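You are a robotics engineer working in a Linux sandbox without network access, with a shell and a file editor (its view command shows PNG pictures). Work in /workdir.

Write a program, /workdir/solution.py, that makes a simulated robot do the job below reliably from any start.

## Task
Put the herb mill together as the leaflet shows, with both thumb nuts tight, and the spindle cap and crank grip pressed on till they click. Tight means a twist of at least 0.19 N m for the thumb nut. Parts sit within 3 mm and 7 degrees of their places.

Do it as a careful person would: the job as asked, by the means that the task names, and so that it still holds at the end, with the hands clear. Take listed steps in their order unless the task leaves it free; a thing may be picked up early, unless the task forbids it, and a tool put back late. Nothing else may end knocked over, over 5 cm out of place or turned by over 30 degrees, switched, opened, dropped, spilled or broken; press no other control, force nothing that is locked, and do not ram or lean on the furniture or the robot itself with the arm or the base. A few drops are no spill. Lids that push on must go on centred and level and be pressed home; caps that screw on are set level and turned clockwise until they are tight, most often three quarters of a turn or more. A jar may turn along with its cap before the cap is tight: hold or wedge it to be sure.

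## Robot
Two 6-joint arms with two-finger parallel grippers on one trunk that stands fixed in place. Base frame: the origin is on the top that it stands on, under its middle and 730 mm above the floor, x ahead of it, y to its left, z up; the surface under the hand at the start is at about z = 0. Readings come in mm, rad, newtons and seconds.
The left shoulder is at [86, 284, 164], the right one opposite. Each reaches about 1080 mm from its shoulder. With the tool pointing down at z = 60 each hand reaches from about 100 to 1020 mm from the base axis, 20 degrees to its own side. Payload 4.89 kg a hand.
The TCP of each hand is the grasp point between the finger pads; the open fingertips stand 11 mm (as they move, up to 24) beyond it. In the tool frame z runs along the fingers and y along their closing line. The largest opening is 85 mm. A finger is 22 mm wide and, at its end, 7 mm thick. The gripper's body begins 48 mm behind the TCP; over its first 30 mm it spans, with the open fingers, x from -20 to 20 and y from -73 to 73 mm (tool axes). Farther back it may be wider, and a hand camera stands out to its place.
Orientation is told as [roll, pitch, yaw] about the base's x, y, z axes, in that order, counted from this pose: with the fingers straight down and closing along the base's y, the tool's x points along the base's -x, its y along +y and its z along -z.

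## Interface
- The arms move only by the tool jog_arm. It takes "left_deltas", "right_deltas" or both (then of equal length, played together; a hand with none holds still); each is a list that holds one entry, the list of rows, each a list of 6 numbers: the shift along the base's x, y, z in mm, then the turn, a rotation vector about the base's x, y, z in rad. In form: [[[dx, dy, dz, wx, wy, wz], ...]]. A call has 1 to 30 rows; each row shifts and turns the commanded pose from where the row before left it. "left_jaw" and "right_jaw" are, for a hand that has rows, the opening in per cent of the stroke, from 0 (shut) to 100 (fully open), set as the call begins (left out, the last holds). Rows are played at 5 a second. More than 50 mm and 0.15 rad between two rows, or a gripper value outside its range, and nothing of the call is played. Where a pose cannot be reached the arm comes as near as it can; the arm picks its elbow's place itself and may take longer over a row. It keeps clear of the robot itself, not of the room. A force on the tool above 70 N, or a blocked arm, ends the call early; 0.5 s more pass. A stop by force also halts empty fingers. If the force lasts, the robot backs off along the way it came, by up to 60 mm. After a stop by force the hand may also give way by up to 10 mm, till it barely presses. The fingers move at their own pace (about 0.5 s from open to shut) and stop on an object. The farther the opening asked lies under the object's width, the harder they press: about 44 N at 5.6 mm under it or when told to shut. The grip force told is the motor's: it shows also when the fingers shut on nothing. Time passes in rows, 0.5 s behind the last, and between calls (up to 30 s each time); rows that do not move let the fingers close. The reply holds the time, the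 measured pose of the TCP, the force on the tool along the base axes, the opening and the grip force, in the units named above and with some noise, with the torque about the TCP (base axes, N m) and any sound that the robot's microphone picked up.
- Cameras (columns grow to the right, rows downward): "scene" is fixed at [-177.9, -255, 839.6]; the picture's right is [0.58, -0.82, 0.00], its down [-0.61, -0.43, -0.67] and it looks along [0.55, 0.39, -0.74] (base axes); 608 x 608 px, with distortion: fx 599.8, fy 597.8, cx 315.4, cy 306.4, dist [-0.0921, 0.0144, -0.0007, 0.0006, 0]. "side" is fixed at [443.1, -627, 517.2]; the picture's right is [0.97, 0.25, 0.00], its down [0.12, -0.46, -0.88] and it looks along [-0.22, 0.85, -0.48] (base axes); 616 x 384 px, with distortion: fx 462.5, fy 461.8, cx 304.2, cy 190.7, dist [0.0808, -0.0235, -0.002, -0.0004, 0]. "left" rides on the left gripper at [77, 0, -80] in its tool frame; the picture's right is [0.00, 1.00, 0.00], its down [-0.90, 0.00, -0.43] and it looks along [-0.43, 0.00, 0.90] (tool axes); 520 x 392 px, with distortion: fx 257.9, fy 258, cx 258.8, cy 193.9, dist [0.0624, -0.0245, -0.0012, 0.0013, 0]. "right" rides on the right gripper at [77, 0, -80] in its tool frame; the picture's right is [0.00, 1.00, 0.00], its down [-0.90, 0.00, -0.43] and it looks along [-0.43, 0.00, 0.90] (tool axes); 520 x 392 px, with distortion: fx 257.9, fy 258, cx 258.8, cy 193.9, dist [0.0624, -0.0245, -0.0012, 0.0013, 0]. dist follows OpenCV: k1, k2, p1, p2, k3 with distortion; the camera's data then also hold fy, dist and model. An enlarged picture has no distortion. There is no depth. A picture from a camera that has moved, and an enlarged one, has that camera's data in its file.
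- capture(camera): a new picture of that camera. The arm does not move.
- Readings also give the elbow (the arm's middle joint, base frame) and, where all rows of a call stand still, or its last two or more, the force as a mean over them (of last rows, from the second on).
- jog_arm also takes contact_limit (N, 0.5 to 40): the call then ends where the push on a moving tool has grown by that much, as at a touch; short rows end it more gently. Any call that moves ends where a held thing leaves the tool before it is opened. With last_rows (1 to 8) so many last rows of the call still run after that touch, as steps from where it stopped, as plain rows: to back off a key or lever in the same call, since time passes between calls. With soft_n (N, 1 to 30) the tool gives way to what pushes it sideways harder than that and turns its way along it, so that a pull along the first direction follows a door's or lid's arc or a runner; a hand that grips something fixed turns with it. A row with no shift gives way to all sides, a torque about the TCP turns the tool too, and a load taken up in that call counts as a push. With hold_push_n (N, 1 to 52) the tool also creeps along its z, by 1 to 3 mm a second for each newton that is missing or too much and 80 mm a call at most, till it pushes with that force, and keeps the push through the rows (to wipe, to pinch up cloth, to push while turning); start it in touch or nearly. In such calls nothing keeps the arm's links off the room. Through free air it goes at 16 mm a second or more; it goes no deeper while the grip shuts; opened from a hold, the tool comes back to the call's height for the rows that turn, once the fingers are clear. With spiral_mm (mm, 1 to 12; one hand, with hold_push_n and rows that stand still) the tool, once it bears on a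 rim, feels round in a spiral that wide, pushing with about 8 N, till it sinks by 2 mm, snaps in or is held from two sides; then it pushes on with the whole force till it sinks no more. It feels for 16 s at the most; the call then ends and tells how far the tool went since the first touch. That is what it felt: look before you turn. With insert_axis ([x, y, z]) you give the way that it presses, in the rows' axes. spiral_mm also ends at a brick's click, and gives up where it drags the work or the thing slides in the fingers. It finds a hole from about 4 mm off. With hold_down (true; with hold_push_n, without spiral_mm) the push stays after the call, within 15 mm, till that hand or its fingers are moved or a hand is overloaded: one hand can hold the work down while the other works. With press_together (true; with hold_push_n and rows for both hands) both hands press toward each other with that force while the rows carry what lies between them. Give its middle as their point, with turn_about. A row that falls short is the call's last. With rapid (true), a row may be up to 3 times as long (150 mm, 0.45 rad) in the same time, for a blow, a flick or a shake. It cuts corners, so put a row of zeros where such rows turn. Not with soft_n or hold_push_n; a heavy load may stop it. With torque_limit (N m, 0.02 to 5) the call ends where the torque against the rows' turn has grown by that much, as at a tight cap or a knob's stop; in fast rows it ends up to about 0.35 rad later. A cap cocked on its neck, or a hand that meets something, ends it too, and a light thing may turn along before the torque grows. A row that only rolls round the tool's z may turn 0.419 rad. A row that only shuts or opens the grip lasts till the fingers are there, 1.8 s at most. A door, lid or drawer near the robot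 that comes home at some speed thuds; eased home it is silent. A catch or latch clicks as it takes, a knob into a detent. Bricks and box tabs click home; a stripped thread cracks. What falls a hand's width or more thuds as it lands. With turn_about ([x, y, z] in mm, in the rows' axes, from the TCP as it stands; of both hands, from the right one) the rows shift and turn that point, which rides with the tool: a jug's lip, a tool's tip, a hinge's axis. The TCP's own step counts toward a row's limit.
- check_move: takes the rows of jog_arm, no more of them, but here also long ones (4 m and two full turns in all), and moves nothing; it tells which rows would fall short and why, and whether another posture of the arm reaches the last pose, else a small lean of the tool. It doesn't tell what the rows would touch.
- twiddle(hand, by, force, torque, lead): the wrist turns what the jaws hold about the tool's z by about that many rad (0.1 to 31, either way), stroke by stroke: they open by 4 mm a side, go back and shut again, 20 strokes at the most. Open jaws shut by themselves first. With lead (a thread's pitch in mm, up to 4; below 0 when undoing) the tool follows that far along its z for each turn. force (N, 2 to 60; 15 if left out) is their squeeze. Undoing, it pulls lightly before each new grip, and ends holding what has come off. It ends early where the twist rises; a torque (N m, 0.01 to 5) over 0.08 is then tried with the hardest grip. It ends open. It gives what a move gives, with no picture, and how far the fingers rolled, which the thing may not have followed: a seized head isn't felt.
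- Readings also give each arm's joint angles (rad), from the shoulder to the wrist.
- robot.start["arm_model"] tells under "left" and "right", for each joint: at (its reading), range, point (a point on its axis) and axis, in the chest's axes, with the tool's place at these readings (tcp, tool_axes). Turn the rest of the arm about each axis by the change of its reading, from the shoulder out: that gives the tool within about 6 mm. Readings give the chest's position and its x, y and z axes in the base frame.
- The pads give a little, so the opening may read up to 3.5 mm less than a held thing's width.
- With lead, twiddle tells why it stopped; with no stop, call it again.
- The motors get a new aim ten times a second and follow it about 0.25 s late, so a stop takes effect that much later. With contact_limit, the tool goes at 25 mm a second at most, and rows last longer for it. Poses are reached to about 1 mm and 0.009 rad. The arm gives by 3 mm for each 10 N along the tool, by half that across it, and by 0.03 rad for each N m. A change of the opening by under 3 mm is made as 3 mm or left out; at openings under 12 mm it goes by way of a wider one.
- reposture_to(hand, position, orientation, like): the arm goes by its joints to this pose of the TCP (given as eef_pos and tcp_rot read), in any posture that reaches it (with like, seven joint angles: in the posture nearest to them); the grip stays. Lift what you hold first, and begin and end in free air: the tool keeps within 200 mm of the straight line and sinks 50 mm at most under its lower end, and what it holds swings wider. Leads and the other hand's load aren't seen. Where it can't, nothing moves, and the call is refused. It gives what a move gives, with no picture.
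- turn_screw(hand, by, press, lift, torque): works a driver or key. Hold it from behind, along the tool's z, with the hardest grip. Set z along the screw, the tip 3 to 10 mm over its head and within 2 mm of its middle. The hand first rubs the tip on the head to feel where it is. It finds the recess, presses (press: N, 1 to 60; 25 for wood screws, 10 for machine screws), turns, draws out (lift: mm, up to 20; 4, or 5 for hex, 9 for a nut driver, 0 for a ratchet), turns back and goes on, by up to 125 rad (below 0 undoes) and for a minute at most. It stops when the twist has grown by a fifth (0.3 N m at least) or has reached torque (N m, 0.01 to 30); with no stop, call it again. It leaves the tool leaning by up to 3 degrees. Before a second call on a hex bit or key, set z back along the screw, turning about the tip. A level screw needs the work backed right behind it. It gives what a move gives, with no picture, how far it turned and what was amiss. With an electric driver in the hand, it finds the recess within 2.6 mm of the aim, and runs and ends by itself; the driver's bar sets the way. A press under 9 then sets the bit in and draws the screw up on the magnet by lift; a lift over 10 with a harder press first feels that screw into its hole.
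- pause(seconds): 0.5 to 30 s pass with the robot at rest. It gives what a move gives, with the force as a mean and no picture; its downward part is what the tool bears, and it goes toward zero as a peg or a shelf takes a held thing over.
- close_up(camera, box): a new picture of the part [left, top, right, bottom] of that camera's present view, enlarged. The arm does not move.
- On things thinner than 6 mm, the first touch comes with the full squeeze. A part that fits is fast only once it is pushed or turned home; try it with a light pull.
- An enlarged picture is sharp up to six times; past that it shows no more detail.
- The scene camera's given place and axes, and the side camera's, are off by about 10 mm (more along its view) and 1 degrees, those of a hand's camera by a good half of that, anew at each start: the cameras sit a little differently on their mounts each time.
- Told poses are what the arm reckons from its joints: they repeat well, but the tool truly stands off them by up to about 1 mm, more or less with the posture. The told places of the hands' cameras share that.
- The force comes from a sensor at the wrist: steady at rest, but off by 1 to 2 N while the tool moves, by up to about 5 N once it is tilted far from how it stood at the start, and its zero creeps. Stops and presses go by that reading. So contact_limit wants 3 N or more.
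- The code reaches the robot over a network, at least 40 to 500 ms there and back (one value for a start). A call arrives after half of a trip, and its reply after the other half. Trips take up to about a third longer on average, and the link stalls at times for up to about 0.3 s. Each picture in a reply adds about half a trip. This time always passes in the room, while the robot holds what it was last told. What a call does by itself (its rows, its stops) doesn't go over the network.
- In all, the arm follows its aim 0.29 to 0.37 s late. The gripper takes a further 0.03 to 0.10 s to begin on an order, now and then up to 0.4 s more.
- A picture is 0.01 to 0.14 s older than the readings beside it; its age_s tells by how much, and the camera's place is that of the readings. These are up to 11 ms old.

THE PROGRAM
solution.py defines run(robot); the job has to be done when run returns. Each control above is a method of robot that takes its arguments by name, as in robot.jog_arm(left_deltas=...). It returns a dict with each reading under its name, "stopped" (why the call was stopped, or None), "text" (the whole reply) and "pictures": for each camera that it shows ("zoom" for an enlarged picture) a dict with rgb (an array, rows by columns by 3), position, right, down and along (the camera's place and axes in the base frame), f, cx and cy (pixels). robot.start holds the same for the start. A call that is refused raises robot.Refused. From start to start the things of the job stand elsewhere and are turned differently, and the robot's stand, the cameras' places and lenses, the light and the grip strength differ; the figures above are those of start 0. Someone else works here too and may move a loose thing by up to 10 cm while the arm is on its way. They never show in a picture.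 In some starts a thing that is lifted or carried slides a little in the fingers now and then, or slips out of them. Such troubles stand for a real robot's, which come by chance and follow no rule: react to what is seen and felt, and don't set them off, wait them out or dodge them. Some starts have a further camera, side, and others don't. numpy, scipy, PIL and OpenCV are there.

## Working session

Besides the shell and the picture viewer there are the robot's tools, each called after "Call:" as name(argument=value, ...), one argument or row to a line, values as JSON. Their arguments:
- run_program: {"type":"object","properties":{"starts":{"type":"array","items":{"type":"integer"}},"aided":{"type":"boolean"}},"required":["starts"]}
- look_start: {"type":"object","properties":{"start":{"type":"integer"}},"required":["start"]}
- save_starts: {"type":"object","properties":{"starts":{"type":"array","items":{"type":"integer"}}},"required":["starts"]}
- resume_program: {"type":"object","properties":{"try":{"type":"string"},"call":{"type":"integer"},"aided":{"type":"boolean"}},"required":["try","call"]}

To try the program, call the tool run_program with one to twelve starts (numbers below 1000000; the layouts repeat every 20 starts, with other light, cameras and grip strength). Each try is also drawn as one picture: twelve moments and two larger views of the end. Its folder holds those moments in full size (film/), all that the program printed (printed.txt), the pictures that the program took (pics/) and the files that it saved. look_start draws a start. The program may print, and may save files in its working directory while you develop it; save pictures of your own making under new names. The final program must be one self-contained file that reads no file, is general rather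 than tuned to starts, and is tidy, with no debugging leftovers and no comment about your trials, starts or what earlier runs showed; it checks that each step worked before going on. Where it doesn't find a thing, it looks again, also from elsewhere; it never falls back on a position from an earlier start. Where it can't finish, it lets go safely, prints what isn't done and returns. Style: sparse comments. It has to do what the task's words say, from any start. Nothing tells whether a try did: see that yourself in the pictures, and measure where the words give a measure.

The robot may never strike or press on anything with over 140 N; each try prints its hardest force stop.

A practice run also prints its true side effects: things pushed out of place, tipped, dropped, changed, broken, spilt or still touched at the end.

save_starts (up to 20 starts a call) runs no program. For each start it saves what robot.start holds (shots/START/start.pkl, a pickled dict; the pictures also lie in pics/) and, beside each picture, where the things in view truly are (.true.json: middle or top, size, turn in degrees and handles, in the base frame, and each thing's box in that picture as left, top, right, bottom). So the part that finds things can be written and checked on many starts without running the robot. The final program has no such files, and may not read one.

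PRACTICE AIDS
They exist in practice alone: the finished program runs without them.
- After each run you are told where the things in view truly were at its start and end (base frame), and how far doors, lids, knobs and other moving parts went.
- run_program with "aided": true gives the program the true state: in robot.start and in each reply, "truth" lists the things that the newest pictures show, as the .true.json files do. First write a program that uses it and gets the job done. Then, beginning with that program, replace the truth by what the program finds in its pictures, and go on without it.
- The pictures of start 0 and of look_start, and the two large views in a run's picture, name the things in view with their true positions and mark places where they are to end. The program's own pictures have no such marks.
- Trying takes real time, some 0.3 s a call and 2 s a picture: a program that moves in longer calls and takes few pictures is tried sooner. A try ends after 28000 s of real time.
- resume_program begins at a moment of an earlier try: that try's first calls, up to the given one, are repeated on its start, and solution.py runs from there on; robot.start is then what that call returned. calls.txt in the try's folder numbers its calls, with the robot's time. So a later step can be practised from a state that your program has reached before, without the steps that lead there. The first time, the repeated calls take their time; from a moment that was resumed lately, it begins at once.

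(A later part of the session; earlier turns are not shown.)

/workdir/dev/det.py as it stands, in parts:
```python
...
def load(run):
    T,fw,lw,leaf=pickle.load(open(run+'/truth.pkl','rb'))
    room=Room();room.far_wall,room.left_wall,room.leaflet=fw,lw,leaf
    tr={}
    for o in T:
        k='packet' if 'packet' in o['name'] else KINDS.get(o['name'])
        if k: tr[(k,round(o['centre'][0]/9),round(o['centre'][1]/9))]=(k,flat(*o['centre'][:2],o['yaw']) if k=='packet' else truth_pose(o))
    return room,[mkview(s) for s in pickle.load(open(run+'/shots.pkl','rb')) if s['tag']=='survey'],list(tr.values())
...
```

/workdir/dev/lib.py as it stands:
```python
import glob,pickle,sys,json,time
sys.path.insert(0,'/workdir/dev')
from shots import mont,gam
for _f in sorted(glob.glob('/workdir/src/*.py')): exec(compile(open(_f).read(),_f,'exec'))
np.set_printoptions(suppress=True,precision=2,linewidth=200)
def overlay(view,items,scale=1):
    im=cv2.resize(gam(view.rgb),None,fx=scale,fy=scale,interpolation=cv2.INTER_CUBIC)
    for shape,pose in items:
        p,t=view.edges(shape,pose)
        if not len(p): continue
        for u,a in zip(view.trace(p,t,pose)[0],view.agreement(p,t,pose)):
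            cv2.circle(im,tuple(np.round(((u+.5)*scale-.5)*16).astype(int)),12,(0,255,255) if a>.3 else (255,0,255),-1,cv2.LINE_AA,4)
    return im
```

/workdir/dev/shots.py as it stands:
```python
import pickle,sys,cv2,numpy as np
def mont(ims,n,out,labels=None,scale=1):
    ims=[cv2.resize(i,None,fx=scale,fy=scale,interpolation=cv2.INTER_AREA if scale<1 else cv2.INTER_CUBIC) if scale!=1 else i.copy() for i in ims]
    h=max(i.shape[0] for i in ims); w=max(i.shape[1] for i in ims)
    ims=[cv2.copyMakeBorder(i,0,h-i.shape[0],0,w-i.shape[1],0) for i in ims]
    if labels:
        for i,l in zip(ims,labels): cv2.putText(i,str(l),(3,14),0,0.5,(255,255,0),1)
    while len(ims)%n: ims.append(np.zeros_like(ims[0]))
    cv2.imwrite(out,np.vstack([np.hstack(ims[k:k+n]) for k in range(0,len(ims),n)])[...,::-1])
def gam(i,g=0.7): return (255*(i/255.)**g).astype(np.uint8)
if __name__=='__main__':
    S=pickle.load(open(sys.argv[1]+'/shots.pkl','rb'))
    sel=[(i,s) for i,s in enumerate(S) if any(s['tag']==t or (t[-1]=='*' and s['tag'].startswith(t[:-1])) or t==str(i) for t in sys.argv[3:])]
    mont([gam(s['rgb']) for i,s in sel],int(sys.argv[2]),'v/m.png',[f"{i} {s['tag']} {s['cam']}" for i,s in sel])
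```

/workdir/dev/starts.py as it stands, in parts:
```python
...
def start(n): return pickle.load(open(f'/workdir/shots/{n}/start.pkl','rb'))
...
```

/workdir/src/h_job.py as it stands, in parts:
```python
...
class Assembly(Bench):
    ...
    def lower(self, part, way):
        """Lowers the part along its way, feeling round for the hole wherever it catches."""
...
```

```bash
cd /workdir; cat src/g_bench.py; cat dev/log.py; cat dev/lg.sh dev/mk.sh dev/fits.py; ls dev runs
```

```text
# ---------------------------------------------------------------- finding, picking and moving parts

ANY_YAW, ACROSS, ALONG = range(0, 360, 15), (90, 270), (0, 180)
PITCHES = (0, 15, -15, 25, -25, 35, -35, 45, -45)


class Grip(NamedTuple):
    point: tuple    # where the fingertips end, in the part's frame
    width: float
    yaws: tuple     # the hand's yaws in that frame
    lean: int = 45  # the largest pitch of the hand


# The first grip of a kind is the one to fit it with; the others serve to bring it into the open.
GRIPS = {
    "housing": [Grip((0, 0, 61.5), 18, (0, 30, 150, 180, 210, 330))],
    "drawer": [*(Grip((0, y, 10), 55.4, ACROSS) for y in (13, 40, 66)), Grip((0, 77.3, 18), 3.5, ALONG, 35)],
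    "spindle": [Grip((0, 0, 68), 8, ANY_YAW)],
    "spring": [Grip((0, 0, 2), 14.8, ANY_YAW)],
    "cone": [Grip((0, 0, 2), 31.3, ANY_YAW)],
    "ring": [Grip((0, 0, 16), 50, ANY_YAW)],
    "hopper": [Grip((0, 0, 20), 60, ANY_YAW)],
    "nut": [Grip((0, 0, 4), 24.7, ANY_YAW)],
    "crank": [Grip((0, 0, 2), 21.5, ALONG), Grip((35, 0, 1), 13.6, ALONG), Grip((PIN_X, 0, 6.5), 6, ANY_YAW)],
    "cap": [Grip((0, 0, 3), 20, ANY_YAW)],
    "grip": [Grip((0, 0, 10), 26, ANY_YAW)],
}


class Pick(NamedTuple):
    grip: Grip
    pose: np.ndarray
    hover: np.ndarray
    opening: float


def grip_pose(part_pose, grip, yaw, pitch=0.0):
    pose = part_pose @ tool_pose(np.add(grip.point, 6 * EZ), yaw, pitch) @ shift(z=6 - fingertip(grip.width))
    dip = apply(part_pose, grip.point)[2] - 0.5 - lowest(placed(pose, hand_balls(grip.width)))
    return raised(pose, max(dip - (grip.point[2] > 8) * 5, 0) if pitch else 0)


def level(pose):
    return flat(*pose[:2, 3], yaw_of(pose), pose[2, 3])


class Bench:
    """The table with its loose parts, and the left hand that works there; the right one stands aside."""

    def __init__(self, robot):
        self.robot, self.room, self.table, self.reserved = robot, Room(), 0.5, []
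        self.hand, self.idle = Hand(robot, "left", self.room), Hand(robot, "right", self.room)
        self.hand.other, self.idle.other = self.idle, self.hand
        self.things = [Thing(kind, np.eye(4), False) for kind in LOOKS for _ in range(LOOKS[kind].count)]
        self.things.append(Thing("spindle", np.eye(4), False))
        self.room.things = self.things
        self.housing, self.stand, self.spindle, self.crank = (
            self.all(kind)[0] for kind in ("housing", "stand", "spindle", "crank"))

    def all(self, kind):
        return [thing for thing in self.things if thing.kind == kind]

    def measure_room(self):
        room, hands = self.room, (self.hand, self.idle)
        for _ in range(3):
            clear = min(hand.calibrate() for hand in hands) > 0.6
            views = [hand.view((0, 0, *PICTURE)) for hand in hands]
            room.far_wall, room.left_wall = table_ends(views[0])
            room.leaflet, quality = find_leaflet(views, room.far_wall)
            if clear and quality > 0.35:
                return self.idle.travel([tool_pose(self.idle.arm.shoulder + (x, -60, 90), 0) for x in (330, 400)])
            for hand in hands:
                hand.move(shift(-30, 0, 30) @ hand.aim, still=2)
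        raise Failed("the cameras do not show the room clearly")

    def overview(self, x, y, height):
        self.hand.travel([camera_at((x + dx, y + dy, height), yaw, pitch) for dx, dy in ((0, 0), (40, -40), (-60, 0))
                          for pitch in (25, 0) for yaw in (-90, -45, 90, 45, 0, -135, 135)], STROKE)
        self.hand.play([self.hand.aim] * 2)
        return self.hand.panorama()

    def survey(self, x=330.0):
        """Looks over the whole table for everything whose place is not known."""
        views = [view for y in np.linspace(self.room.left_wall - 210, -170, 4) for view in self.overview(x, y, 390)]
        corners = (-20, -330), (self.room.far_wall, self.room.left_wall)
        for closely, thing in product((False, True), self.things):
            if not thing.known and thing.kind in LOOKS and not (closely and thing.kind == "packet"):
                self.identify(thing, views, *corners, closely)

    def is_free(self, place):
        probe = string((*place, 6), (*place, 18), 4, 2)
        bases = min(norm(place - hand.arm.shoulder[:2]) for hand in (self.hand, self.idle))
        return min(self.room.fixed_gaps(probe[None])[0], self.room.thing_gaps(probe), bases - 95) > 0

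    def identify(self, thing, views, low, high, closely=True):
        """Takes the best sighting of the thing if it is beyond doubt, or else looks closely at the likely ones."""
        look, best = LOOKS[thing.kind], (0.0, thing.pose)
        for pose, quality in candidates(thing.kind, views, low, high, self.is_free)[:4]:
            thing.pose = raised(pose, self.table)
            if quality > look.sure and not best[0]:
                best = 1.0, thing.pose
            elif closely and quality > 0.3 and best[0] < 0.7:
                with suppress(NoWay):
                    best = max(best, (self.inspect(thing, wary=True), thing.pose), key=lambda fit: fit[0])
        thing.known, thing.pose = best[0] > look.least, best[1]
        if thing.known:
            for view in views:
                view.blockers.append((thing.pose, thing.shape))
            if thing is self.stand and not self.spindle.fitted:
                self.spindle.pose, self.spindle.known = raised(thing.pose, SPINDLE_IN_STAND), True

    def inspect(self, thing, yaw=None, wary=False):
        """Looks at the thing from close above and corrects its pose; returns the match."""
        points = around(thing.shape, thing.pose, 8)
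        thing.known = True
        self.hand.go_and_see(points, 110 + np.ptp(points[:, :2], axis=0).max() / 2, yaw=yaw)
        view = self.hand.look(points, skip=(thing,))
        swing = 15 if thing.kind == "cone" else 6 * (thing.kind in SYMMETRY)
        thing.pose, quality = locate(thing.shape, [view], thing.pose, [6, 6, 0, 0, 0, swing], [6, 6, 0.4, 0, 0, swing])
        if wary and not LOOKS[thing.kind].period:
            for kind in {"nut", "cap", "cone"} - {thing.kind}:
                if locate(SHAPES[kind], [view], thing.pose, [3, 3, 0, 0, 0, SYMMETRY.get(kind, 0) / 2])[1] > quality:
                    return 0.0
        return quality

    def see(self, thing, yaw=None):
        thing.known = thing.known and self.inspect(thing, yaw) > LOOKS[thing.kind].least
        return thing.known

    def find(self, thing, yaw=None):
        """Measures where the thing stands; if it has gone, searches first nearby and then everywhere."""
        if thing is self.spindle and not thing.fitted and thing.known:
            self.find(self.stand, yaw)
            thing.pose = raised(self.stand.pose, SPINDLE_IN_STAND)
            return
        if self.see(thing, yaw):
            return
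        last = thing.pose[:2, 3].round()
        self.identify(thing, self.overview(*last, 300), last - 190, last + 190)
        for x in (330.0, 250.0):
            if self.see(thing, yaw):
                return
            self.survey(x)
        if not self.see(thing, yaw):
            raise Failed(f"the {thing.kind} is nowhere to be seen")

    def picks(self, part, grips, pitches, accept=None):
        """The ways to take the part that have room, the easiest first."""
        hand, found = self.hand, []
        for grip, pitch, spare in product(grips, pitches, (16, 9)):
            if abs(pitch) > grip.lean:
                continue
            opening = min(grip.width + (8 if part is self.housing else spare), STROKE)
            poses = np.array([grip_pose(part.pose, grip, yaw, pitch) for yaw in grip.yaws])
            above = 12 + (0 if part is self.housing else part.shape.height - grip.point[2])
            slack = np.min([hand.slack(raised(poses, height), opening, skip=(part,), margin=3)
                            for height in (0, above, max(above, 45))], 0)
            for pose, room in zip(poses, slack):
                effort = abs(pitch) / 2.5 + abs(wrap(yaw_of(pose @ FLIP) - hand.yaw)) / 40 + 3 * grips.index(grip)
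                if room > 0:
                    found.append((effort - min(room, 15) - spare / 2, Pick(grip, pose, raised(pose, above), opening)))
        picks = (pick for _, pick in sorted(found, key=lambda entry: entry[0]))
        return filter(accept, picks) if accept else picks

    def take(self, part, picks):
        """Grips the part in the first of these ways that the arm can get to."""
        hand = self.hand
        for pick in islice(picks, 25):
            path = hand.way_to(pick.hover, pick.opening, [pick.pose])
            if path:
                break
        else:
            raise NoWay(f"there is no way to grip the {part.kind}")
        hand.follow(path, pick.opening)
        view = hand.look(around(part.shape, part.pose, 5), skip=(part,))
        if locate(part.shape, [view], part.pose, [3, 3, 0, 0, 0, 2 * (part.kind in SYMMETRY)])[1] < 0.25:
            part.known = False
            raise Failed(f"the {part.kind} is no longer where it was")
        if hand.move(pick.pose, 6.0, contact_limit=7) and norm((hand.pose - pick.pose)[:3, 3]) > 2:
            raise Failed(f"the fingers met something on their way to the {part.kind}")
        hand.settle(pick.pose)
        hand.set_opening(0)
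        if not -4 < hand.opening - pick.grip.width < 2.5:
            hand.set_opening(pick.opening)
            raise Failed(f"the fingers did not close on the {part.kind}")
        hand.grasp = inv(hand.pose) @ part.pose
        hand.grasp[1, 3] -= apply(hand.grasp, pick.grip.point)[1]
        hand.load, hand.grip = part, pick.grip

    def lift(self, part, picks):
        self.take(part, picks)
        self.hand.rise(40)
        self.check_hold()

    def check_hold(self):
        """Measures how the load sits in the fingers; one that hangs askew is set down to be taken afresh."""
        hand, part = self.hand, self.hand.load
        view = hand.look(around(part.shape, part.pose, 7), skip=(part,))
        tool = view.blockers[0][0]
        guess = tool @ hand.grasp
        axes = flat(*apply(guess, hand.grip.point)[:2], yaw_of(tool @ FLIP), apply(guess, hand.grip.point)[2] + 6)
        play, swing = 1.5 * (part is not self.spindle), 1.5 * (part.kind in SYMMETRY)
        sag = 14 * (part.kind in ("drawer", "crank"))
        pose, quality = locate(part.shape, [view], guess, [play, 0, 0, 0, 0, swing],
                               [play, play / 2, 0.4, 0, 0, swing], axes)
        slid, better = locate(part.shape, [view], raised(guess, -10), [sag / 7, 0, 13, 0, sag, 0],
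                              [play / 3, play / 3, 13, 0, sag, swing], axes)
        if better > quality + 0.12:
            pose, quality = slid, better
        hand.grasp = inv(tool) @ pose
        part.pose = hand.pose @ hand.grasp
        if part is not self.spindle and (quality < 0.25 or tilt_of(part.pose) > 2.5):
            self.set_down()
            raise Failed(f"the {part.kind} has shifted in the fingers")

    def set_down(self, accept=lambda spot: True):
        """Stands the load on a free spot of the table, out of the way of the work."""
        hand, part, room = self.hand, self.hand.load, self.room
        spots = np.array([flat(x, y, yaw, self.table) for x in range(200, 520, 30) for y in range(-130, 400, 30)
                          for yaw in range(0, 360, 45)])
        with room.supposing(room.things + self.reserved):
            balls = placed(spots, part.shape.balls[::3])
            clear = np.minimum(room.thing_gaps(balls, (part,)), room.fixed_gaps(balls))
        effort = 0.04 * (norm(spots[:, :2, 3] - (340, 110)) + norm(spots[:, :2, 3] - part.pose[:2, 3]))
        effort += [abs(wrap(yaw_of(spot) - yaw_of(part.pose))) / 40 for spot in spots]
        order = np.argsort(effort - np.minimum(clear, 55))
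        spots = spots[order[clear[order] > 15]]
        for height in (0, 70):
            poses = raised(spots, height) @ inv(hand.grasp)
            spots = spots[hand.slack(poses, hand.opening + 12, hand.carried, margin=5) > 5]
        spots = list(islice(filter(accept, spots), 10))
        goal = spots[hand.travel([raised(spot, 25) @ inv(hand.grasp) for spot in spots])] @ inv(hand.grasp)
        hand.move(raised(goal, -3), 3.0, contact_limit=4)
        hand.let_go()
        part.pose = flat(*part.pose[:2, 3], yaw_of(part.pose), self.table)
        hand.rise(30)




# ---- dev logging
import pickle, time, sys, traceback
np.set_printoptions(suppress=True, precision=1, linewidth=220)
KINDS = {'mill housing': 'housing', 'catch drawer': 'drawer', 'spindle stand': 'stand', 'spindle': 'spindle', 'burr spring': 'spring', 'cone burr': 'cone', 'ring burr': 'ring', 'hopper': 'hopper', 'thumb nut': 'nut', 'crank': 'crank', 'spindle cap': 'cap', 'crank grip': 'grip'}
KNOWN = ('clock', 'left_', 'right_', 'chest', 'left joints', 'right joints', 'hardest press', 'stops so far')
LOG = open('log.txt', 'w'); SHOTS = []; NAMES = {id(v): k for k, v in SHAPES.items()}
def log(*a): print(*a, file=LOG, flush=True)
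def six(p): return np.r_[p[:3, 3], np.degrees(rotvec(p))]
def callers(n=2, k=3):
    out = []; f = sys._getframe(n)
    while f and len(out) < k:
        if f.f_code.co_name not in ('play', 'move', '<lambda>', '<genexpr>', '<listcomp>', 'wrapped', 'once', 'attempt', 'zoom', 'view'): out.append(f.f_code.co_name)
        f = f.f_back
    return '<'.join(out)
class Proxy:
    def __init__(s, robot):
        s._r = robot; s.n = 0; s.start = robot.start; s.Refused = robot.Refused; s.seen = {}; s.t = 0
    def __getattr__(s, name):
        f = getattr(s._r, name)
        def call(**k):
            s.n += 1
            try: r = f(**k)
            except s.Refused as e: log(f'#{s.n} REFUSED {name} {e} {callers()}'); raise
            x = ' | '.join(x for x in r['text'].split('\n') if x.strip() and not x.startswith(KNOWN)).replace('the force on the tool changed by as much as was asked; the commanded pose now lies on the row\'s line, as far along as the tool got', 'TOUCH')
            if name in ('jog_arm', 'twiddle'):
                h = 'right' if 'right_deltas' in k else 'left'; s.t = r['clock']
                o = {a: b for a, b in k.items() if 'deltas' not in a and a not in ('hand', 'insert_axis')}
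                log(f"#{s.n} t{r['clock']:.0f} {callers()} {h[0]} {np.array(r[h + '_eef_pos'])} {np.degrees(r[h + '_tcp_rot']).round()} w{r[h + '_gripper_width']} g{r[h + '_grip_force']:.0f} F{np.array(r[h + '_ft_force']).round()} {' '.join(f'{a}={b:.3g}' for a, b in o.items())} {x[:330]}")
            elif name == 'check_move' and 'fall short' in x: log(f'#{s.n} CHECK {callers()} {x[:200]}')
            for o in r.get('truth') or ():
                if o['name'] in KINDS and o['name'] != 'thumb nut' or o['name'] == 'thumb nut':
                    now = (tuple(o['centre']), o.get('yaw'), o.get('tilt'))
                    old = s.seen.setdefault(o['name'], [])
                    if not any(norm(np.subtract(now[0], p[0])) < 1.9 and abs(wrap((now[1] or 0) - (p[1] or 0))) < 3 and abs((now[2] or 0) - (p[2] or 0)) < 3 for p in old):
                        old.append(now); log(f"      TRUTH {KINDS[o['name']]} {o['centre']} yaw {o.get('yaw')} tilt {o.get('tilt')} z {o.get('foot_top_z')}")
            return r
        return call
_locate = locate
def locate(shape, views, guess, spans, sigmas=None, axes=None):
    pose, q = _locate(shape, views, guess, spans, sigmas, axes)
    who = callers(2, 2)
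    if not who.startswith(('candidates', 'find_leaflet', 'calibrate')):
        kind = NAMES.get(id(shape), '?'); d = six(inv(guess) @ pose)
        log(f"   fit{len(SHOTS)} {who} {kind} q{q:.2f} d{d} at {pose[:3, 3]} yaw {yaw_of(pose):.1f}")
        SHOTS.append(dict(tag=f'{who} {kind} q{q:.2f}', kind=kind, pose=pose, guess=guess, spans=spans, sigmas=sigmas, axes=axes, views=[pack(v) for v in views]))
    return pose, q
def pack(v):
    if not hasattr(v, 'packed'): v.packed = dict(jpg=cv2.imencode('.jpg', v.rgb, [1, 97])[1], f=v.focal, cx=v.centre[0], cy=v.centre[1], pose=v.pose, blockers=[(p, NAMES.get(id(s)) or s.blocks[0][1]) for p, s in v.blockers])
    return v.packed
_candidates = candidates
def candidates(kind, views, low, high, is_free):
    fits = _candidates(kind, views, low, high, is_free)
    log(f'   candidates {kind}', ' '.join(f'{q:.2f}@{p[0, 3]:.0f},{p[1, 3]:.0f}' for p, q in fits[:4]))
    SHOTS.append(dict(tag='candidates ' + kind, kind=kind, pose=fits[0][0] if fits else np.eye(4), low=low, high=high, views=[pack(v) for v in views]))
    return fits
def traced(cls, *names):
    for name in names:
        def make(f, name):
            def wrapped(self, *a, **k):
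                log(f"== {name} {getattr(a[0], 'kind', '') if a else ''}")
                try: r = f(self, *a, **k)
                except Failed as e: log(f'!! {name}: {e}'); raise
                if name in ('is_seated', 'choose_site'): log('   ->', r if name == 'is_seated' else six(inv(self.housing.pose) @ r))
                return r
            return wrapped
        setattr(cls, name, make(getattr(cls, name), name))
traced(Assembly, 'survey', 'clear_site', 'choose_site', 'bring_out', 'slide_housing', 'set_down', 'slip_on', 'slide_in', 'screw_on', 'press_on', 'is_seated', 'stand_clear')
_run = run
def run(robot):
    t = time.time(); robot = Proxy(robot)
    try: _run(robot)
    except Exception: log(traceback.format_exc()); raise
    finally:
        pickle.dump(SHOTS, open('fits.pkl', 'wb')); log('real', round(time.time() - t), 'cpu', round(time.process_time()))
#!/bin/bash
# dev/lg.sh RUN from-pattern nlines : compact log
f=$(ls -d /workdir/runs/$1*|head -1)/log.txt
awk -v p="$2" 'f||$0~p{f=1;print}' $f | grep -v "go_and_see<\|overview<survey" | sed 's/ F\[[-0-2. ]*\]//; s/left_jaw/jaw/; s/contact_limit/cl/; s/  */ /g; s/\[ /[/g; s/\. / /g; s/\.\]/]/g' | cut -c1-${4:-190} | head -${3:-80}
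#!/bin/bash
cd /workdir; cat src/*.py "$@" > solution.py; python3 -m py_compile solution.py
"""python3 dev/fits.py RUN ncols scale idx... : fitted outlines of logged fits"""
from lib import *
def fits(run): return pickle.load(open(run+'/fits.pkl','rb'))
def unpack(p):
    bl=[(P,SHAPES[k] if isinstance(k,str) else fingers_shape(2*(abs(k)-3.7))) for P,k in p['blockers']]
    return View(dict(p,rgb=cv2.imdecode(p['jpg'],1)),p['pose'],bl)
if __name__=='__main__':
    S=fits(sys.argv[1]);ims=[];lab=[]
    for a in sys.argv[4:]:
        raw=a.endswith('r');s=S[int(a.rstrip('r'))]
        for p in s['views']: ims.append(overlay(unpack(p),[] if raw else [(SHAPES[s['kind']],s['pose'])]));lab.append(a+' '+s['tag'])
    mont(ims,int(sys.argv[2]),'/workdir/v/m.png',lab,float(sys.argv[3]))
dev:
all.sh
cal1.py
cal2.py
cal3.py
cal4.py
cal5.py
cal6.py
cal7.py
cam4.pkl
det.py
dry.py
e1.py
e2.py
e3.py
e4.py
e5.py
e6.py
e7.py
e8.py
e9.py
ed.py
fake.py
fits.py
harness.py
leaf.py
lg.sh
lib.py
log.py
mk.sh
mont.py
ov.py
room.py
s1.py
sheet.py
shots.py
starts.py
t1.py
t2.py
t3.py
vis0.py
why.py
x1.pkl
x2.pkl
x3.pkl
xl2.py
xlib.py

runs:
002_start0
003_start2
004_start2
005_start16
006_start16
007_start16
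008_start36
009_start36
010_start36
011_start36
012_start36
013_start36
014_start3
015_start0
015_start1
015_start13
015_start15
015_start16
015_start18
015_start4
015_start9
016_start2
017_start2
018_start6
019_start6
```

```bash
cd /workdir; grep "housing q" runs/019_start6/log.txt | cut -c1-170 | head -50; cat dev/lib.py; grep TRUTH.housing runs/019_start6/log.txt
```

```text
   fit20 inspect<see housing q0.82 d[ 0.   0.2 -0.6  0.   0.  -0.1] at [355.3 177.7  -0.1] yaw -94.3
   fit21 measure_mill<clear_site housing q0.92 d[ 0.1  0.2 -0.1  0.   0.  -0. ] at [355.6 177.6  -0.3] yaw -94.4
   fit36 measure_mill<is_seated housing q0.92 d[-0.1  1.   0.1  0.   0.  -0. ] at [356.6 177.6  -0.2] yaw -94.4
   fit45 approach<slip_on housing q0.88 d[ 0.4 -0.4 -0.   0.   0.   0. ] at [356.2 177.3  -0.2] yaw -94.3
   fit46 measure_mill<is_seated housing q0.88 d[ 0.2 -0.5 -0.3  0.   0.   0. ] at [356.  177.4  -0.5] yaw -94.4
   fit55 approach<slip_on housing q0.87 d[ 0.1  0.1 -0.   0.   0.   0. ] at [356.1 177.3  -0.5] yaw -94.3
   fit56 measure_mill<is_seated housing q0.87 d[-0.3  0.  -0.6  0.   0.  -0. ] at [356.1 177.7  -1.2] yaw -94.4
   fit66 approach<slip_on housing q0.86 d[ 0.5  0.3  0.   0.   0.  -0.1] at [356.3 177.2  -1.2] yaw -94.5
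   fit67 measure_mill<is_seated housing q0.86 d[ 0.5  0.2 -0.1  0.   0.   0. ] at [356.2 177.2  -1.3] yaw -94.4
   fit82 approach<slip_on housing q0.90 d[ 0.6 -0.1 -0.   0.   0.  -0.1] at [356.1 176.6  -1.3] yaw -94.4
   fit83 measure_mill<is_seated housing q0.82 d[-0.4 -0.2  0.   0.   0.  -0. ] at [356.  177.6  -1.2] yaw -94.4
   fit93 approach<slip_on housing q0.78 d[ 0.1 -0.6  0.   0.   0.   0. ] at [355.4 177.5  -1.2] yaw -94.4
   fit94 measure_mill<is_seated housing q0.79 d[ 0.1  0.  -0.3  0.   0.  -0. ] at [356.  177.5  -1.5] yaw -94.4
   fit104 approach<screw_on housing q0.74 d[ 0.2 -0.3  0.   0.   0.   0.1] at [355.7 177.2  -1.5] yaw -94.3
   fit105 measure_mill<is_seated housing q0.76 d[ 0.5 -0.8  0.2  0.   0.  -0.5] at [355.2 177.   -1.3] yaw -95.0
   fit109 measure_mill<is_seated housing q0.79 d[ 0.5 -0.9 -0.1  0.   0.  -0.3] at [354.2 176.6  -1.5] yaw -95.3
   fit119 approach<screw_on housing q0.85 d[-1.6 -0.9  0.   0.   0.  -0.3] at [353.5 178.2  -1.5] yaw -95.6
   fit122 measure_mill<lower housing q0.85 d[-0.4 -1.1 -0.1  0.   0.   0.5] at [353.2 177.1  -1.6] yaw -94.8
   fit126 approach<screw_on housing q0.85 d[-1.7 -1.1  0.   0.   0.  -0.2] at [352.3 178.8  -1.6] yaw -94.9
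   fit129 measure_mill<lower housing q0.88 d[-1.  -1.  -0.   0.   0.   0.5] at [352.3 178.1  -1.6] yaw -94.2
   fit133 approach<screw_on housing q0.84 d[-0.9 -0.7 -0.   0.   0.  -0.2] at [351.7 179.   -1.6] yaw -94.4
   fit136 measure_mill<lower housing q0.87 d[-0.6 -1.5 -0.1  0.   0.   0.8] at [350.8 178.8  -1.7] yaw -93.5
   fit140 approach<screw_on housing q0.85 d[-1.1 -0.9 -0.   0.   0.  -0.1] at [350.  180.   -1.7] yaw -93.6
   fit143 measure_mill<lower housing q0.86 d[-1.  -0.9 -0.1  0.   0.   0.4] at [350.  179.8  -1.8] yaw -93.0
   fit147 approach<screw_on housing q0.82 d[-0.5 -1.1  0.   0.   0.  -0.2] at [348.9 180.4  -1.8] yaw -93.2
   fit150 measure_mill<lower housing q0.87 d[-0.7 -0.7  0.1  0.   0.   0.3] at [349.3 180.5  -1.8] yaw -92.7
   fit154 approach<screw_on housing q0.84 d[-1.  -0.8  0.   0.   0.  -0.1] at [348.6 181.5  -1.8] yaw -92.9
   fit157 measure_mill<lower housing q0.85 d[-1.2 -0.7  0.1  0.   0.   0.5] at [348.7 181.8  -1.7] yaw -92.2
import glob,pickle,sys,json,time
sys.path.insert(0,'/workdir/dev')
from shots import mont,gam
for _f in sorted(glob.glob('/workdir/src/*.py')): exec(compile(open(_f).read(),_f,'exec'))
np.set_printoptions(suppress=True,precision=2,linewidth=200)
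def overlay(view,items,scale=1):
    im=cv2.resize(gam(view.rgb),None,fx=scale,fy=scale,interpolation=cv2.INTER_CUBIC)
    for shape,pose in items:
        p,t=view.edges(shape,pose)
        if not len(p): continue
        for u,a in zip(view.trace(p,t,pose)[0],view.agreement(p,t,pose)):
            cv2.circle(im,tuple(np.round(((u+.5)*scale-.5)*16).astype(int)),12,(0,255,255) if a>.3 else (255,0,255),-1,cv2.LINE_AA,4)
    return im
      TRUTH housing [343.0, 179.0, 52.0] yaw -94.0 tilt 0 z [0.0, 104.0]
      TRUTH housing [341.0, 179.0, 52.0] yaw -95.0 tilt 0 z [0.0, 104.0]
      TRUTH housing [339.0, 180.0, 52.0] yaw -93.0 tilt 0 z [0.0, 104.0]
      TRUTH housing [337.0, 181.0, 52.0] yaw -92.0 tilt 0 z [0.0, 104.0]
      TRUTH housing [337.0, 183.0, 52.0] yaw -92.0 tilt 0 z [0.0, 104.0]
```

```bash
cd /workdir; dev/lg.sh 019 "== screw_on" 70 420| grep -v "settle<\|follow<travel<overview\|take<lift\|follow<travel<go_and"
```

```text
== screw_on nut
 fit98 inspect<see nut q0.75 d[-0.6 -0.6 0 0 0 0 ] at [203 -3.1 0.5] yaw 0.0
#309 t383 rise<lift<fetch l [203.4 -3.1 68.1] [-0 0 -150] w24.8 g29 
 TRUTH nut [204.0, -3.0, 51.0] yaw -52.0 tilt 0 z [40.0, 62.0]
 fit100 check_hold<lift nut q0.83 d[0.9 0.6 0.2 0 0 0 ] at [202.9 -3 40.3] yaw -0.1
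 fit101 check_hold<lift nut q0.78 d[0.6 0.4 9.7 0 0 0 ] at [202.7 -3.2 39.8] yaw -0.1
#312 t387 follow<travel<approach l [350.9 115.5 135.8] [-0 0 -124] w24.8 g29 
 TRUTH nut [352.0, 116.0, 119.0] yaw -26.0 tilt 0 z [108.0, 130.0]
 fit102 check_hold<approach nut q0.78 d[0.1 0.1 0.2 0 -0 -0 ] at [350.5 115.7 108.6] yaw 25.8
 fit103 check_hold<approach nut q0.77 d[0.2 0.2 10.3 0 -0 -0 ] at [350.5 115.7 108.7] yaw 25.8
 fit104 approach<screw_on housing q0.74 d[0.2 -0.3 0 0 0 0.1] at [355.7 177.2 -1.5] yaw -94.3
#315 t389 lower<screw_on<fit l [350.6 115.5 127.3] [-0 0 -124] w24.4 g29 cl=4 stopped in row 5 (left hand): TOUCH
 TRUTH nut [352.0, 116.0, 111.0] yaw -25.0 tilt 0 z [100.0, 122.0]
#316 t390 set_opening<let_go<screw_on l [350.8 115.4 128.6] [-0 0 -124] w36.3 g0 jaw=42.8 
#320 t444 screw_on<fit<run l [350.4 115.8 134.7] [0 -1 -121] w37.7 g0 by=12.5 force=15 torque=0.28 lead=1 fingers rolled: 12.497 | strokes: 5
 TRUTH nut [351.0, 116.0, 109.0] yaw -16.0 tilt 0 z [98.0, 120.0]
#324 t498 screw_on<fit<run l [351.1 115.3 132 ] [-1 1 -117] w37.7 g0 by=12.5 force=15 torque=0.28 lead=1 fingers rolled: 12.497 | strokes: 5
 TRUTH nut [352.0, 116.0, 107.0] yaw -12.0 tilt 0 z [96.0, 118.0]
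#328 t549 screw_on<fit<run l [350.5 115.5 129.6] [-1 -0 -114] w37.7 g0 by=12.5 force=15 torque=0.28 lead=1 fingers rolled: 12.497 | strokes: 5
 TRUTH hopper [355.0, 178.0, 111.0] yaw -95.0 tilt 0 z [90.0, 132.0]
 TRUTH nut [351.0, 116.0, 105.0] yaw -9.0 tilt 0 z [94.0, 116.0]
#332 t566 screw_on<fit<run l [350.4 115.9 129.2] [0 0 -96] w36.3 g0 by=12.5 force=15 torque=0.28 lead=1 fingers rolled: 0.506 | strokes: 2 | stopped: the twist at the wrist rose to the torque asked for
 TRUTH nut [351.0, 115.0, 105.0] yaw -48.0 tilt 0 z [94.0, 116.0]
#336 t583 screw_on<fit<run l [350.3 115.9 129.2] [-0 -0 -129] w36.6 g0 by=12.5 force=15 torque=0.28 lead=1 fingers rolled: 0.471 | strokes: 2 | stopped: the twist at the wrist rose to the torque asked for
#337 t585 rise<screw_on<fit l [350.2 116 168.8] [0 -0 -129] w36.6 g0 
== is_seated nut
 fit105 measure_mill<is_seated housing q0.76 d[0.5 -0.8 0.2 0 0 -0.5] at [355.2 177 -1.3] yaw -95.0
 fit106 measure_mill<is_seated spindle q0.85 d[-0 -0 0 0 0.1 0.5] at [355.1 177.1 46.7] yaw -94.3
 fit107 is_seated<fit nut q0.74 d[-0.2 0.1 3.1 0.2 -0 0 ] at [349.9 115.5 95.3] yaw -95.0
 fit108 is_seated<fit nut q0.74 d[-0.3 0.1 -25.9 0.3 -0 0 ] at [349.9 115.5 95.4] yaw -95.0
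 -> False
== screw_on nut
#349 t594 follow<travel<screw_on l [349.7 115.6 153.5] [0 0 -125] w37.4 g0 jaw=43.5 
#351 t628 screw_on<fit<run l [349.6 115.3 132.1] [0 0 -34] w37.7 g0 by=12.5 force=15 torque=0.28 lead=1 fingers rolled: 1.222 | strokes: 4 | stopped: the twist at the wrist rose to the torque asked for
 TRUTH drawer [337.0, 179.0, 29.0] yaw -95.0 tilt 0 z [10.0, 48.0]
 TRUTH spindle [355.0, 178.0, 103.0] yaw -95.0 tilt 0 z [48.0, 157.0]
 TRUTH cone [355.0, 177.0, 88.0] yaw 151.0 tilt 0 z [78.0, 98.0]
#355 t705 screw_on<fit<run l [348.6 115.5 130.3] [-0 -0 110] w37.7 g0 by=12.5 force=15 torque=0.28 lead=1 fingers rolled: 6.772 | strokes: 10 | stopped: the twist at the wrist rose to the torque asked for
 TRUTH nut [349.0, 116.0, 105.0] yaw -52.0 tilt 0 z [94.0, 116.0]
#356 t707 rise<screw_on<fit l [349.1 115.3 169.9] [-0 -0 110] w37.7 g0 
== is_seated nut
```

```bash
cd /workdir; python3 - <<'E'
import json,glob
for s in range(20):
    f=sorted(glob.glob(f'shots/{s}/pics/*.true.json'))
    seen={}
    for g in f:
        d=json.load(open(g))
        for o in (d if isinstance(d,list) else d.get('things',d.get('objects',[]))):
            seen[o['name']]=o.get('foot_top_z')
    print(s,{k:v for k,v in seen.items() if k in('mill housing','hopper','crank','spindle cap','crank grip')})
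E
grep -h "lower<\|set_down<" runs/017*/log.txt runs/019*/log.txt | cut -c1-260 | head -40
```

```text
0 {'mill housing': [0.0, 104.0], 'hopper': [0.0, 42.0], 'crank': [0.0, 19.0], 'spindle cap': [0.0, 15.0], 'crank grip': [0.0, 31.0]}
1 {'mill housing': [0.0, 104.0], 'hopper': [0.0, 42.0], 'crank': [0.0, 19.0], 'spindle cap': [0.0, 15.0], 'crank grip': [0.0, 31.0]}
2 {'mill housing': [0.0, 104.0], 'hopper': [0.0, 42.0], 'crank': [0.0, 19.0], 'spindle cap': [0.0, 15.0], 'crank grip': [0.0, 31.0]}
3 {'mill housing': [0.0, 104.0], 'hopper': [0.0, 42.0], 'crank': [0.0, 19.0], 'spindle cap': [0.0, 15.0], 'crank grip': [0.0, 31.0]}
4 {'mill housing': [0.0, 104.0], 'hopper': [0.0, 42.0], 'crank': [0.0, 19.0], 'spindle cap': [0.0, 15.0], 'crank grip': [0.0, 31.0]}
5 {'mill housing': [0.0, 104.0], 'hopper': [0.0, 42.0], 'crank': [0.0, 19.0], 'spindle cap': [0.0, 15.0], 'crank grip': [0.0, 31.0]}
6 {'mill housing': [0.0, 104.0], 'hopper': [0.0, 42.0], 'crank': [0.0, 19.0], 'spindle cap': [0.0, 15.0], 'crank grip': [0.0, 31.0]}
7 {'mill housing': [0.0, 104.0], 'hopper': [0.0, 42.0], 'crank': [0.0, 19.0], 'spindle cap': [0.0, 15.0], 'crank grip': [0.0, 31.0]}
8 {'mill housing': [0.0, 104.0], 'hopper': [0.0, 42.0], 'crank': [0.0, 19.0], 'spindle cap': [0.0, 15.0], 'crank grip': [0.0, 31.0]}
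9 {'mill housing': [0.0, 104.0], 'hopper': [0.0, 42.0], 'crank': [0.0, 19.0], 'spindle cap': [0.0, 15.0], 'crank grip': [0.0, 31.0]}
10 {'mill housing': [0.0, 104.0], 'hopper': [0.0, 42.0], 'crank': [0.0, 19.0], 'spindle cap': [0.0, 15.0], 'crank grip': [0.0, 31.0]}
11 {'mill housing': [0.0, 104.0], 'hopper': [0.0, 42.0], 'crank': [0.0, 19.0], 'spindle cap': [0.0, 15.0], 'crank grip': [0.0, 31.0]}
12 {'mill housing': [0.0, 104.0], 'hopper': [0.0, 42.0], 'crank': [0.0, 19.0], 'spindle cap': [0.0, 15.0], 'crank grip': [0.0, 31.0]}
13 {'mill housing': [0.0, 104.0], 'hopper': [0.0, 42.0], 'crank': [0.0, 19.0], 'spindle cap': [0.0, 15.0], 'crank grip': [0.0, 31.0]}
14 {'mill housing': [0.0, 104.0], 'hopper': [0.0, 42.0], 'crank': [0.0, 19.0], 'spindle cap': [0.0, 15.0], 'crank grip': [0.0, 31.0]}
15 {'mill housing': [0.0, 104.0], 'hopper': [0.0, 42.0], 'crank': [0.0, 19.0], 'spindle cap': [0.0, 15.0], 'crank grip': [0.0, 31.0]}
16 {'mill housing': [0.0, 104.0], 'hopper': [0.0, 42.0], 'crank': [0.0, 19.0], 'spindle cap': [0.0, 15.0], 'crank grip': [0.0, 31.0]}
17 {'mill housing': [0.0, 104.0], 'hopper': [0.0, 42.0], 'crank': [0.0, 19.0], 'spindle cap': [0.0, 15.0], 'crank grip': [0.0, 31.0]}
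18 {'mill housing': [0.0, 104.0], 'hopper': [0.0, 42.0], 'crank': [0.0, 19.0], 'spindle cap': [0.0, 15.0], 'crank grip': [0.0, 31.0]}
19 {'mill housing': [0.0, 104.0], 'hopper': [0.0, 42.0], 'crank': [0.0, 19.0], 'spindle cap': [0.0, 15.0], 'crank grip': [0.0, 31.0]}
#67 t96 set_down<bring_out<clear_site l [199.9 -96.1  25.5] [ -0.   0. -90.] w14.1 g26 F[0. 0. 1.] contact_limit=4 stopped in row 10 (left hand): TOUCH
#69 t98 rise<set_down<bring_out l [199.6 -95.5  55.5] [ -0.   0. -90.] w26.1 g0 F[-0.  0.  0.]  
#86 t122 set_down<bring_out<clear_site l [ 296.4 -128.8   27. ] [  -0.  -25. -165.] w19.5 g26 F[0. 1. 1.] contact_limit=4 stopped in row 10 (left hand): TOUCH
#88 t125 rise<set_down<bring_out l [ 296.2 -128.9   57.4] [  -0.  -25. -165.] w31.5 g0 F[-0.  0. -1.]  
#105 t148 set_down<bring_out<clear_site l [437.7 341.5  26.2] [  -0.   25. -105.] w15.3 g26 F[-0.  1.  2.] contact_limit=4 stopped in row 10 (left hand): TOUCH
#107 t150 rise<set_down<bring_out l [437.8 341.6  56.1] [  -0.   25. -105.] w27.3 g0 F[-0.  1.  1.]  
#168 t222 set_down<bring_out<fetch l [306.8 350.2  30.1] [-0. 15.  0.] w56.1 g25 F[0. 1. 1.] contact_limit=4 stopped in row 10 (left hand): TOUCH
#170 t224 rise<set_down<bring_out l [306.4 350.3  59.6] [-0. 15.  0.] w68.4 g0 F[-0.  0. -0.]  
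#229 t296 lower<slip_on<fit l [301.6 108.5 140.8] [-0.  0. 65.] w8.1 g26 F[-0.  0.  1.] contact_limit=4 stopped in row 9 (left hand): TOUCH
#254 t323 set_down<check_hold<lift l [442.2 348.   28. ] [ -0.  15. -45.] w14.7 g26 F[-0.  1.  1.] contact_limit=4 
#256 t326 rise<set_down<check_hold l [441.8 348.2  57.9] [ -0.  15. -45.] w26.7 g0 F[-0.  0. -0.]  
#276 t351 lower<slip_on<fit l [301.9 108.7 109.6] [ -0.   0. -41.] w14.4 g26 F[-0.  0.  1.] contact_limit=4 
#310 t387 lower<slip_on<fit l [303.7 107.2 108.6] [ -0.   0. -40.] w31.2 g26 F[0. 0. 1.] contact_limit=4 
#62 t91 set_down<bring_out<clear_site l [293.7 -69.9  37. ] [ 0. 15.  0.] w49.6 g28 F[ 1.  1. -1.] contact_limit=4 stopped in row 10 (left hand): TOUCH
#64 t94 rise<set_down<bring_out l [294.  -69.9  66.7] [ 0. 15.  0.] w62.2 g0 F[0. 1. 0.]  
#81 t118 set_down<bring_out<clear_site l [470.7 109.9  25.6] [  0.   0. -15.] w31.4 g28 F[0. 0. 0.] contact_limit=4 stopped in row 10 (left hand): TOUCH
#83 t121 rise<set_down<bring_out l [470.5 109.8  55.5] [  0.   0. -15.] w43.7 g0 F[-0.  0. -1.]  
#140 t197 lower<slip_on<fit l [356.  177.7 141.2] [  0.   0. -34.] w8.1 g29 F[-0. -1.  1.] contact_limit=4 stopped in row 9 (left hand): TOUCH
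#168 t231 lower<slip_on<fit l [356.3 177.4 109.4] [ -0.  -0. -35.] w15.2 g29 F[ 0. -0.  0.] contact_limit=4 
#196 t261 lower<slip_on<fit l [356.9 177.2 108.5] [ -0.   0. -49.] w31.4 g29 F[-0. -1.  1.] contact_limit=4 
#249 t318 lower<slip_on<fit l [356.4 176.3 111.6] [ -0.   0. -94.] w49.2 g29 F[ 0. -0. -1.] contact_limit=4 
#250 t319 lower<slip_on<fit l [356.5 176.5 108.3] [ -0.   0. -94.] w49.2 g29 F[-0.  0. -0.] contact_limit=4 
#284 t359 lower<slip_on<fit l [355.8 177.7 128.7] [   0.    0. -154.] w59.9 g28 F[-0. -0.  1.] contact_limit=4 stopped in row 27 (left hand): TOUCH
#315 t389 lower<screw_on<fit l [350.6 115.5 127.3] [  -0.    0. -124.] w24.4 g29 F[ 0. -0. -2.] contact_limit=4 stopped in row 5 (left hand): TOUCH
#382 t731 lower<screw_on<fit l [359.1 239.8 127.7] [  0.  -0. 130.] w24.8 g29 F[ 1. -0.  1.] contact_limit=4 stopped in row 5 (left hand): TOUCH
#383 t735 lower<screw_on<fit l [359.2 239.7 127.4] [  0.  -0. 129.] w24.8 g29 F[ 1. -0.  1.] hold_push_n=6 spiral_mm=3 the left tool went since the first touch: [0.1, -0.1, -0.3] | stopped in row 2 (left hand): it sank and bears again, or is held from two side
#384 t736 rise<lower<screw_on l [359.3 239.5 137.3] [  0.  -0. 129.] w24.4 g29 F[-0.  0. -1.]  
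#399 t749 lower<screw_on<fit l [357.9 240.  127.5] [  0.  -0. 130.] w24.4 g29 F[-0. -1.  1.] contact_limit=4 stopped in row 5 (left hand): TOUCH
#400 t753 lower<screw_on<fit l [357.8 240.  127.4] [  0.  -0. 130.] w24.4 g29 F[0. 0. 1.] hold_push_n=6 spiral_mm=3 the left tool went since the first touch: [-0.2, 0.1, -0.1] | stopped in row 2 (left hand): it sank and bears again, or is held from two sides; 
#401 t754 rise<lower<screw_on l [357.9 240.2 137.5] [  0.   0. 130.] w24.4 g28 F[-0.  1. -1.]  
#413 t764 lower<screw_on<fit l [356.2 240.8 127.7] [  0.  -0. 131.] w24.4 g29 F[0. 0. 1.] contact_limit=4 stopped in row 5 (left hand): TOUCH
#414 t768 lower<screw_on<fit l [355.2 241.1 127.7] [  0.  -0. 131.] w24.4 g29 F[0. 0. 1.] hold_push_n=6 spiral_mm=3 the left tool went since the first touch: [-1.0, 0.1, -0.1] | stopped in row 2 (left hand): it sank and bears again, or is held from two sides; 
#415 t770 rise<lower<screw_on l [355.5 240.9 137.7] [  0.  -0. 131.] w24.4 g29 F[ 0.  0. -0.]  
#428 t780 lower<screw_on<fit l [353.5 241.9 127.6] [  0.  -0. 131.] w24.1 g29 F[-0.  0.  1.] contact_limit=4 stopped in row 5 (left hand): TOUCH
#429 t785 lower<screw_on<fit l [353.4 241.9 127.6] [  0.   0. 131.] w24.1 g29 F[-0.  0.  1.] hold_push_n=6 spiral_mm=3 the left tool went since the first touch: [-0.1, 0.1, -0.1] | stopped in row 2 (left hand): it sank and bears again, or is held from two side
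#430 t786 rise<lower<screw_on l [353.5 241.8 137.3] [  0.   0. 131.] w24.1 g29 F[ 0.  0. -1.]  
#445 t799 lower<screw_on<fit l [352.9 242.5 127.8] [  1.  -0. 132.] w24.1 g29 F[-0.  1.  0.] contact_limit=4 stopped in row 5 (left hand): TOUCH
#446 t803 lower<screw_on<fit l [352.8 242.5 127.7] [  0.  -0. 131.] w24.1 g29 F[-0. -1.  1.] hold_push_n=6 spiral_mm=3 the left tool went since the first touch: [-0.1, 0.0, -0.1] | stopped in row 2 (left hand): it sank and bears again, or is held from two side
#447 t804 rise<lower<screw_on l [352.8 242.5 137.7] [  0.  -0. 131.] w24.1 g29 F[ 0.  0. -1.]  
#459 t814 lower<screw_on<fit l [351.5 243.5 127.8] [  1.  -0. 132.] w24.1 g29 F[-0.  0.  1.] contact_limit=4 stopped in row 5 (left hand): TOUCH
```

```bash
cd /workdir; ls runs/019_start6 runs/011_start36; grep -h -i "grip_force\|g[0-9][0-9] " runs/0{02,03,05,08,11,14}*/printed.txt | head -20; tail -5 runs/019_start6/calls.txt; python3 - <<'E'
import pickle
for s in range(0,20):
    d=pickle.load(open(f'shots/{s}/start.pkl','rb'))
    print(s,[k for k in d if 'grip' in k.lower()], d['text'][:0], d.get('left_grip_force'))
    if s==0: print(d['text'][:3000])
    break
E
```

```text
runs/011_start36:
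calls.txt
cp_hopper.pkl
cp_hopper_low.pkl
cp_nut1.pkl
cp_nut_low.pkl
film
film.png
pics
printed.txt
shots.pkl
solution.py

runs/019_start6:
calls.txt
film
film.png
fits.pkl
log.txt
pics
printed.txt
solution.py
left_grip_force: 0.0
right_grip_force: 0.0
chest axes: [[1.0, 0.0, 0.0], [0.0, 1.0, 0.0], [0.0, 0.0, 1.0]] dict_keys(['stopped', 'text', 'clock', 'left_eef_pos', 'left_tcp_rot', 'left_ft_force', 'left_moment', 'left_gripper_width', 'left_grip_force', 'left_joint angles', 'left_elbow', 'right_eef_pos', 'right_tcp_rot', 'right_ft_force', 'right_moment', 'right_gripper_width', 'right_grip_force', 'right_joint angles', 'right_elbow', "left joints allow a turn about the tool's z of", 'chest position', 'chest axes', 'truth', 'pictures']) dict_keys([])
left_grip_force: 21.0
right_grip_force: 0.0
471 831.9 s jog_arm
472 833.2 s jog_arm
473 834.5 s jog_arm
474 834.7 s check_move
475 838.6 s jog_arm
0 ['left_gripper_width', 'left_grip_force', 'right_gripper_width', 'right_grip_force']  0.1
clock: 0.0
left_eef_pos: [526.9, 372.4, 277.2]
left_tcp_rot: [0.002, 0.0, 0.0]
left_ft_force: [0.0, 0.0, 0.0]
left_moment: [0.0, 0.0, 0.0]
left_gripper_width: 85.2
left_grip_force: 0.1
left_joint angles: [-0.187, -0.086, 0.0, 1.831, 1.745, 1.573, -0.187]
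left_elbow: [26.2, 406.0, 586.8]
right_eef_pos: [546.3, -130.0, 326.6]
right_tcp_rot: [0.0, 0.0, -0.002]
right_ft_force: [0.0, 0.0, 0.0]
right_moment: [0.0, 0.0, 0.0]
right_gripper_width: 85.2
right_grip_force: 0.0
right_joint angles: [0.298, 0.138, 0.0, 1.475, 1.613, 1.571, 0.3]
right_elbow: [114.0, -396.0, 584.9]
chest position: [0.1, 0.1, 163.9]
chest axes: [[1.0, 0.0, 0.0], [0.0, 1.0, 0.0], [0.0, 0.0, 1.0]]
```

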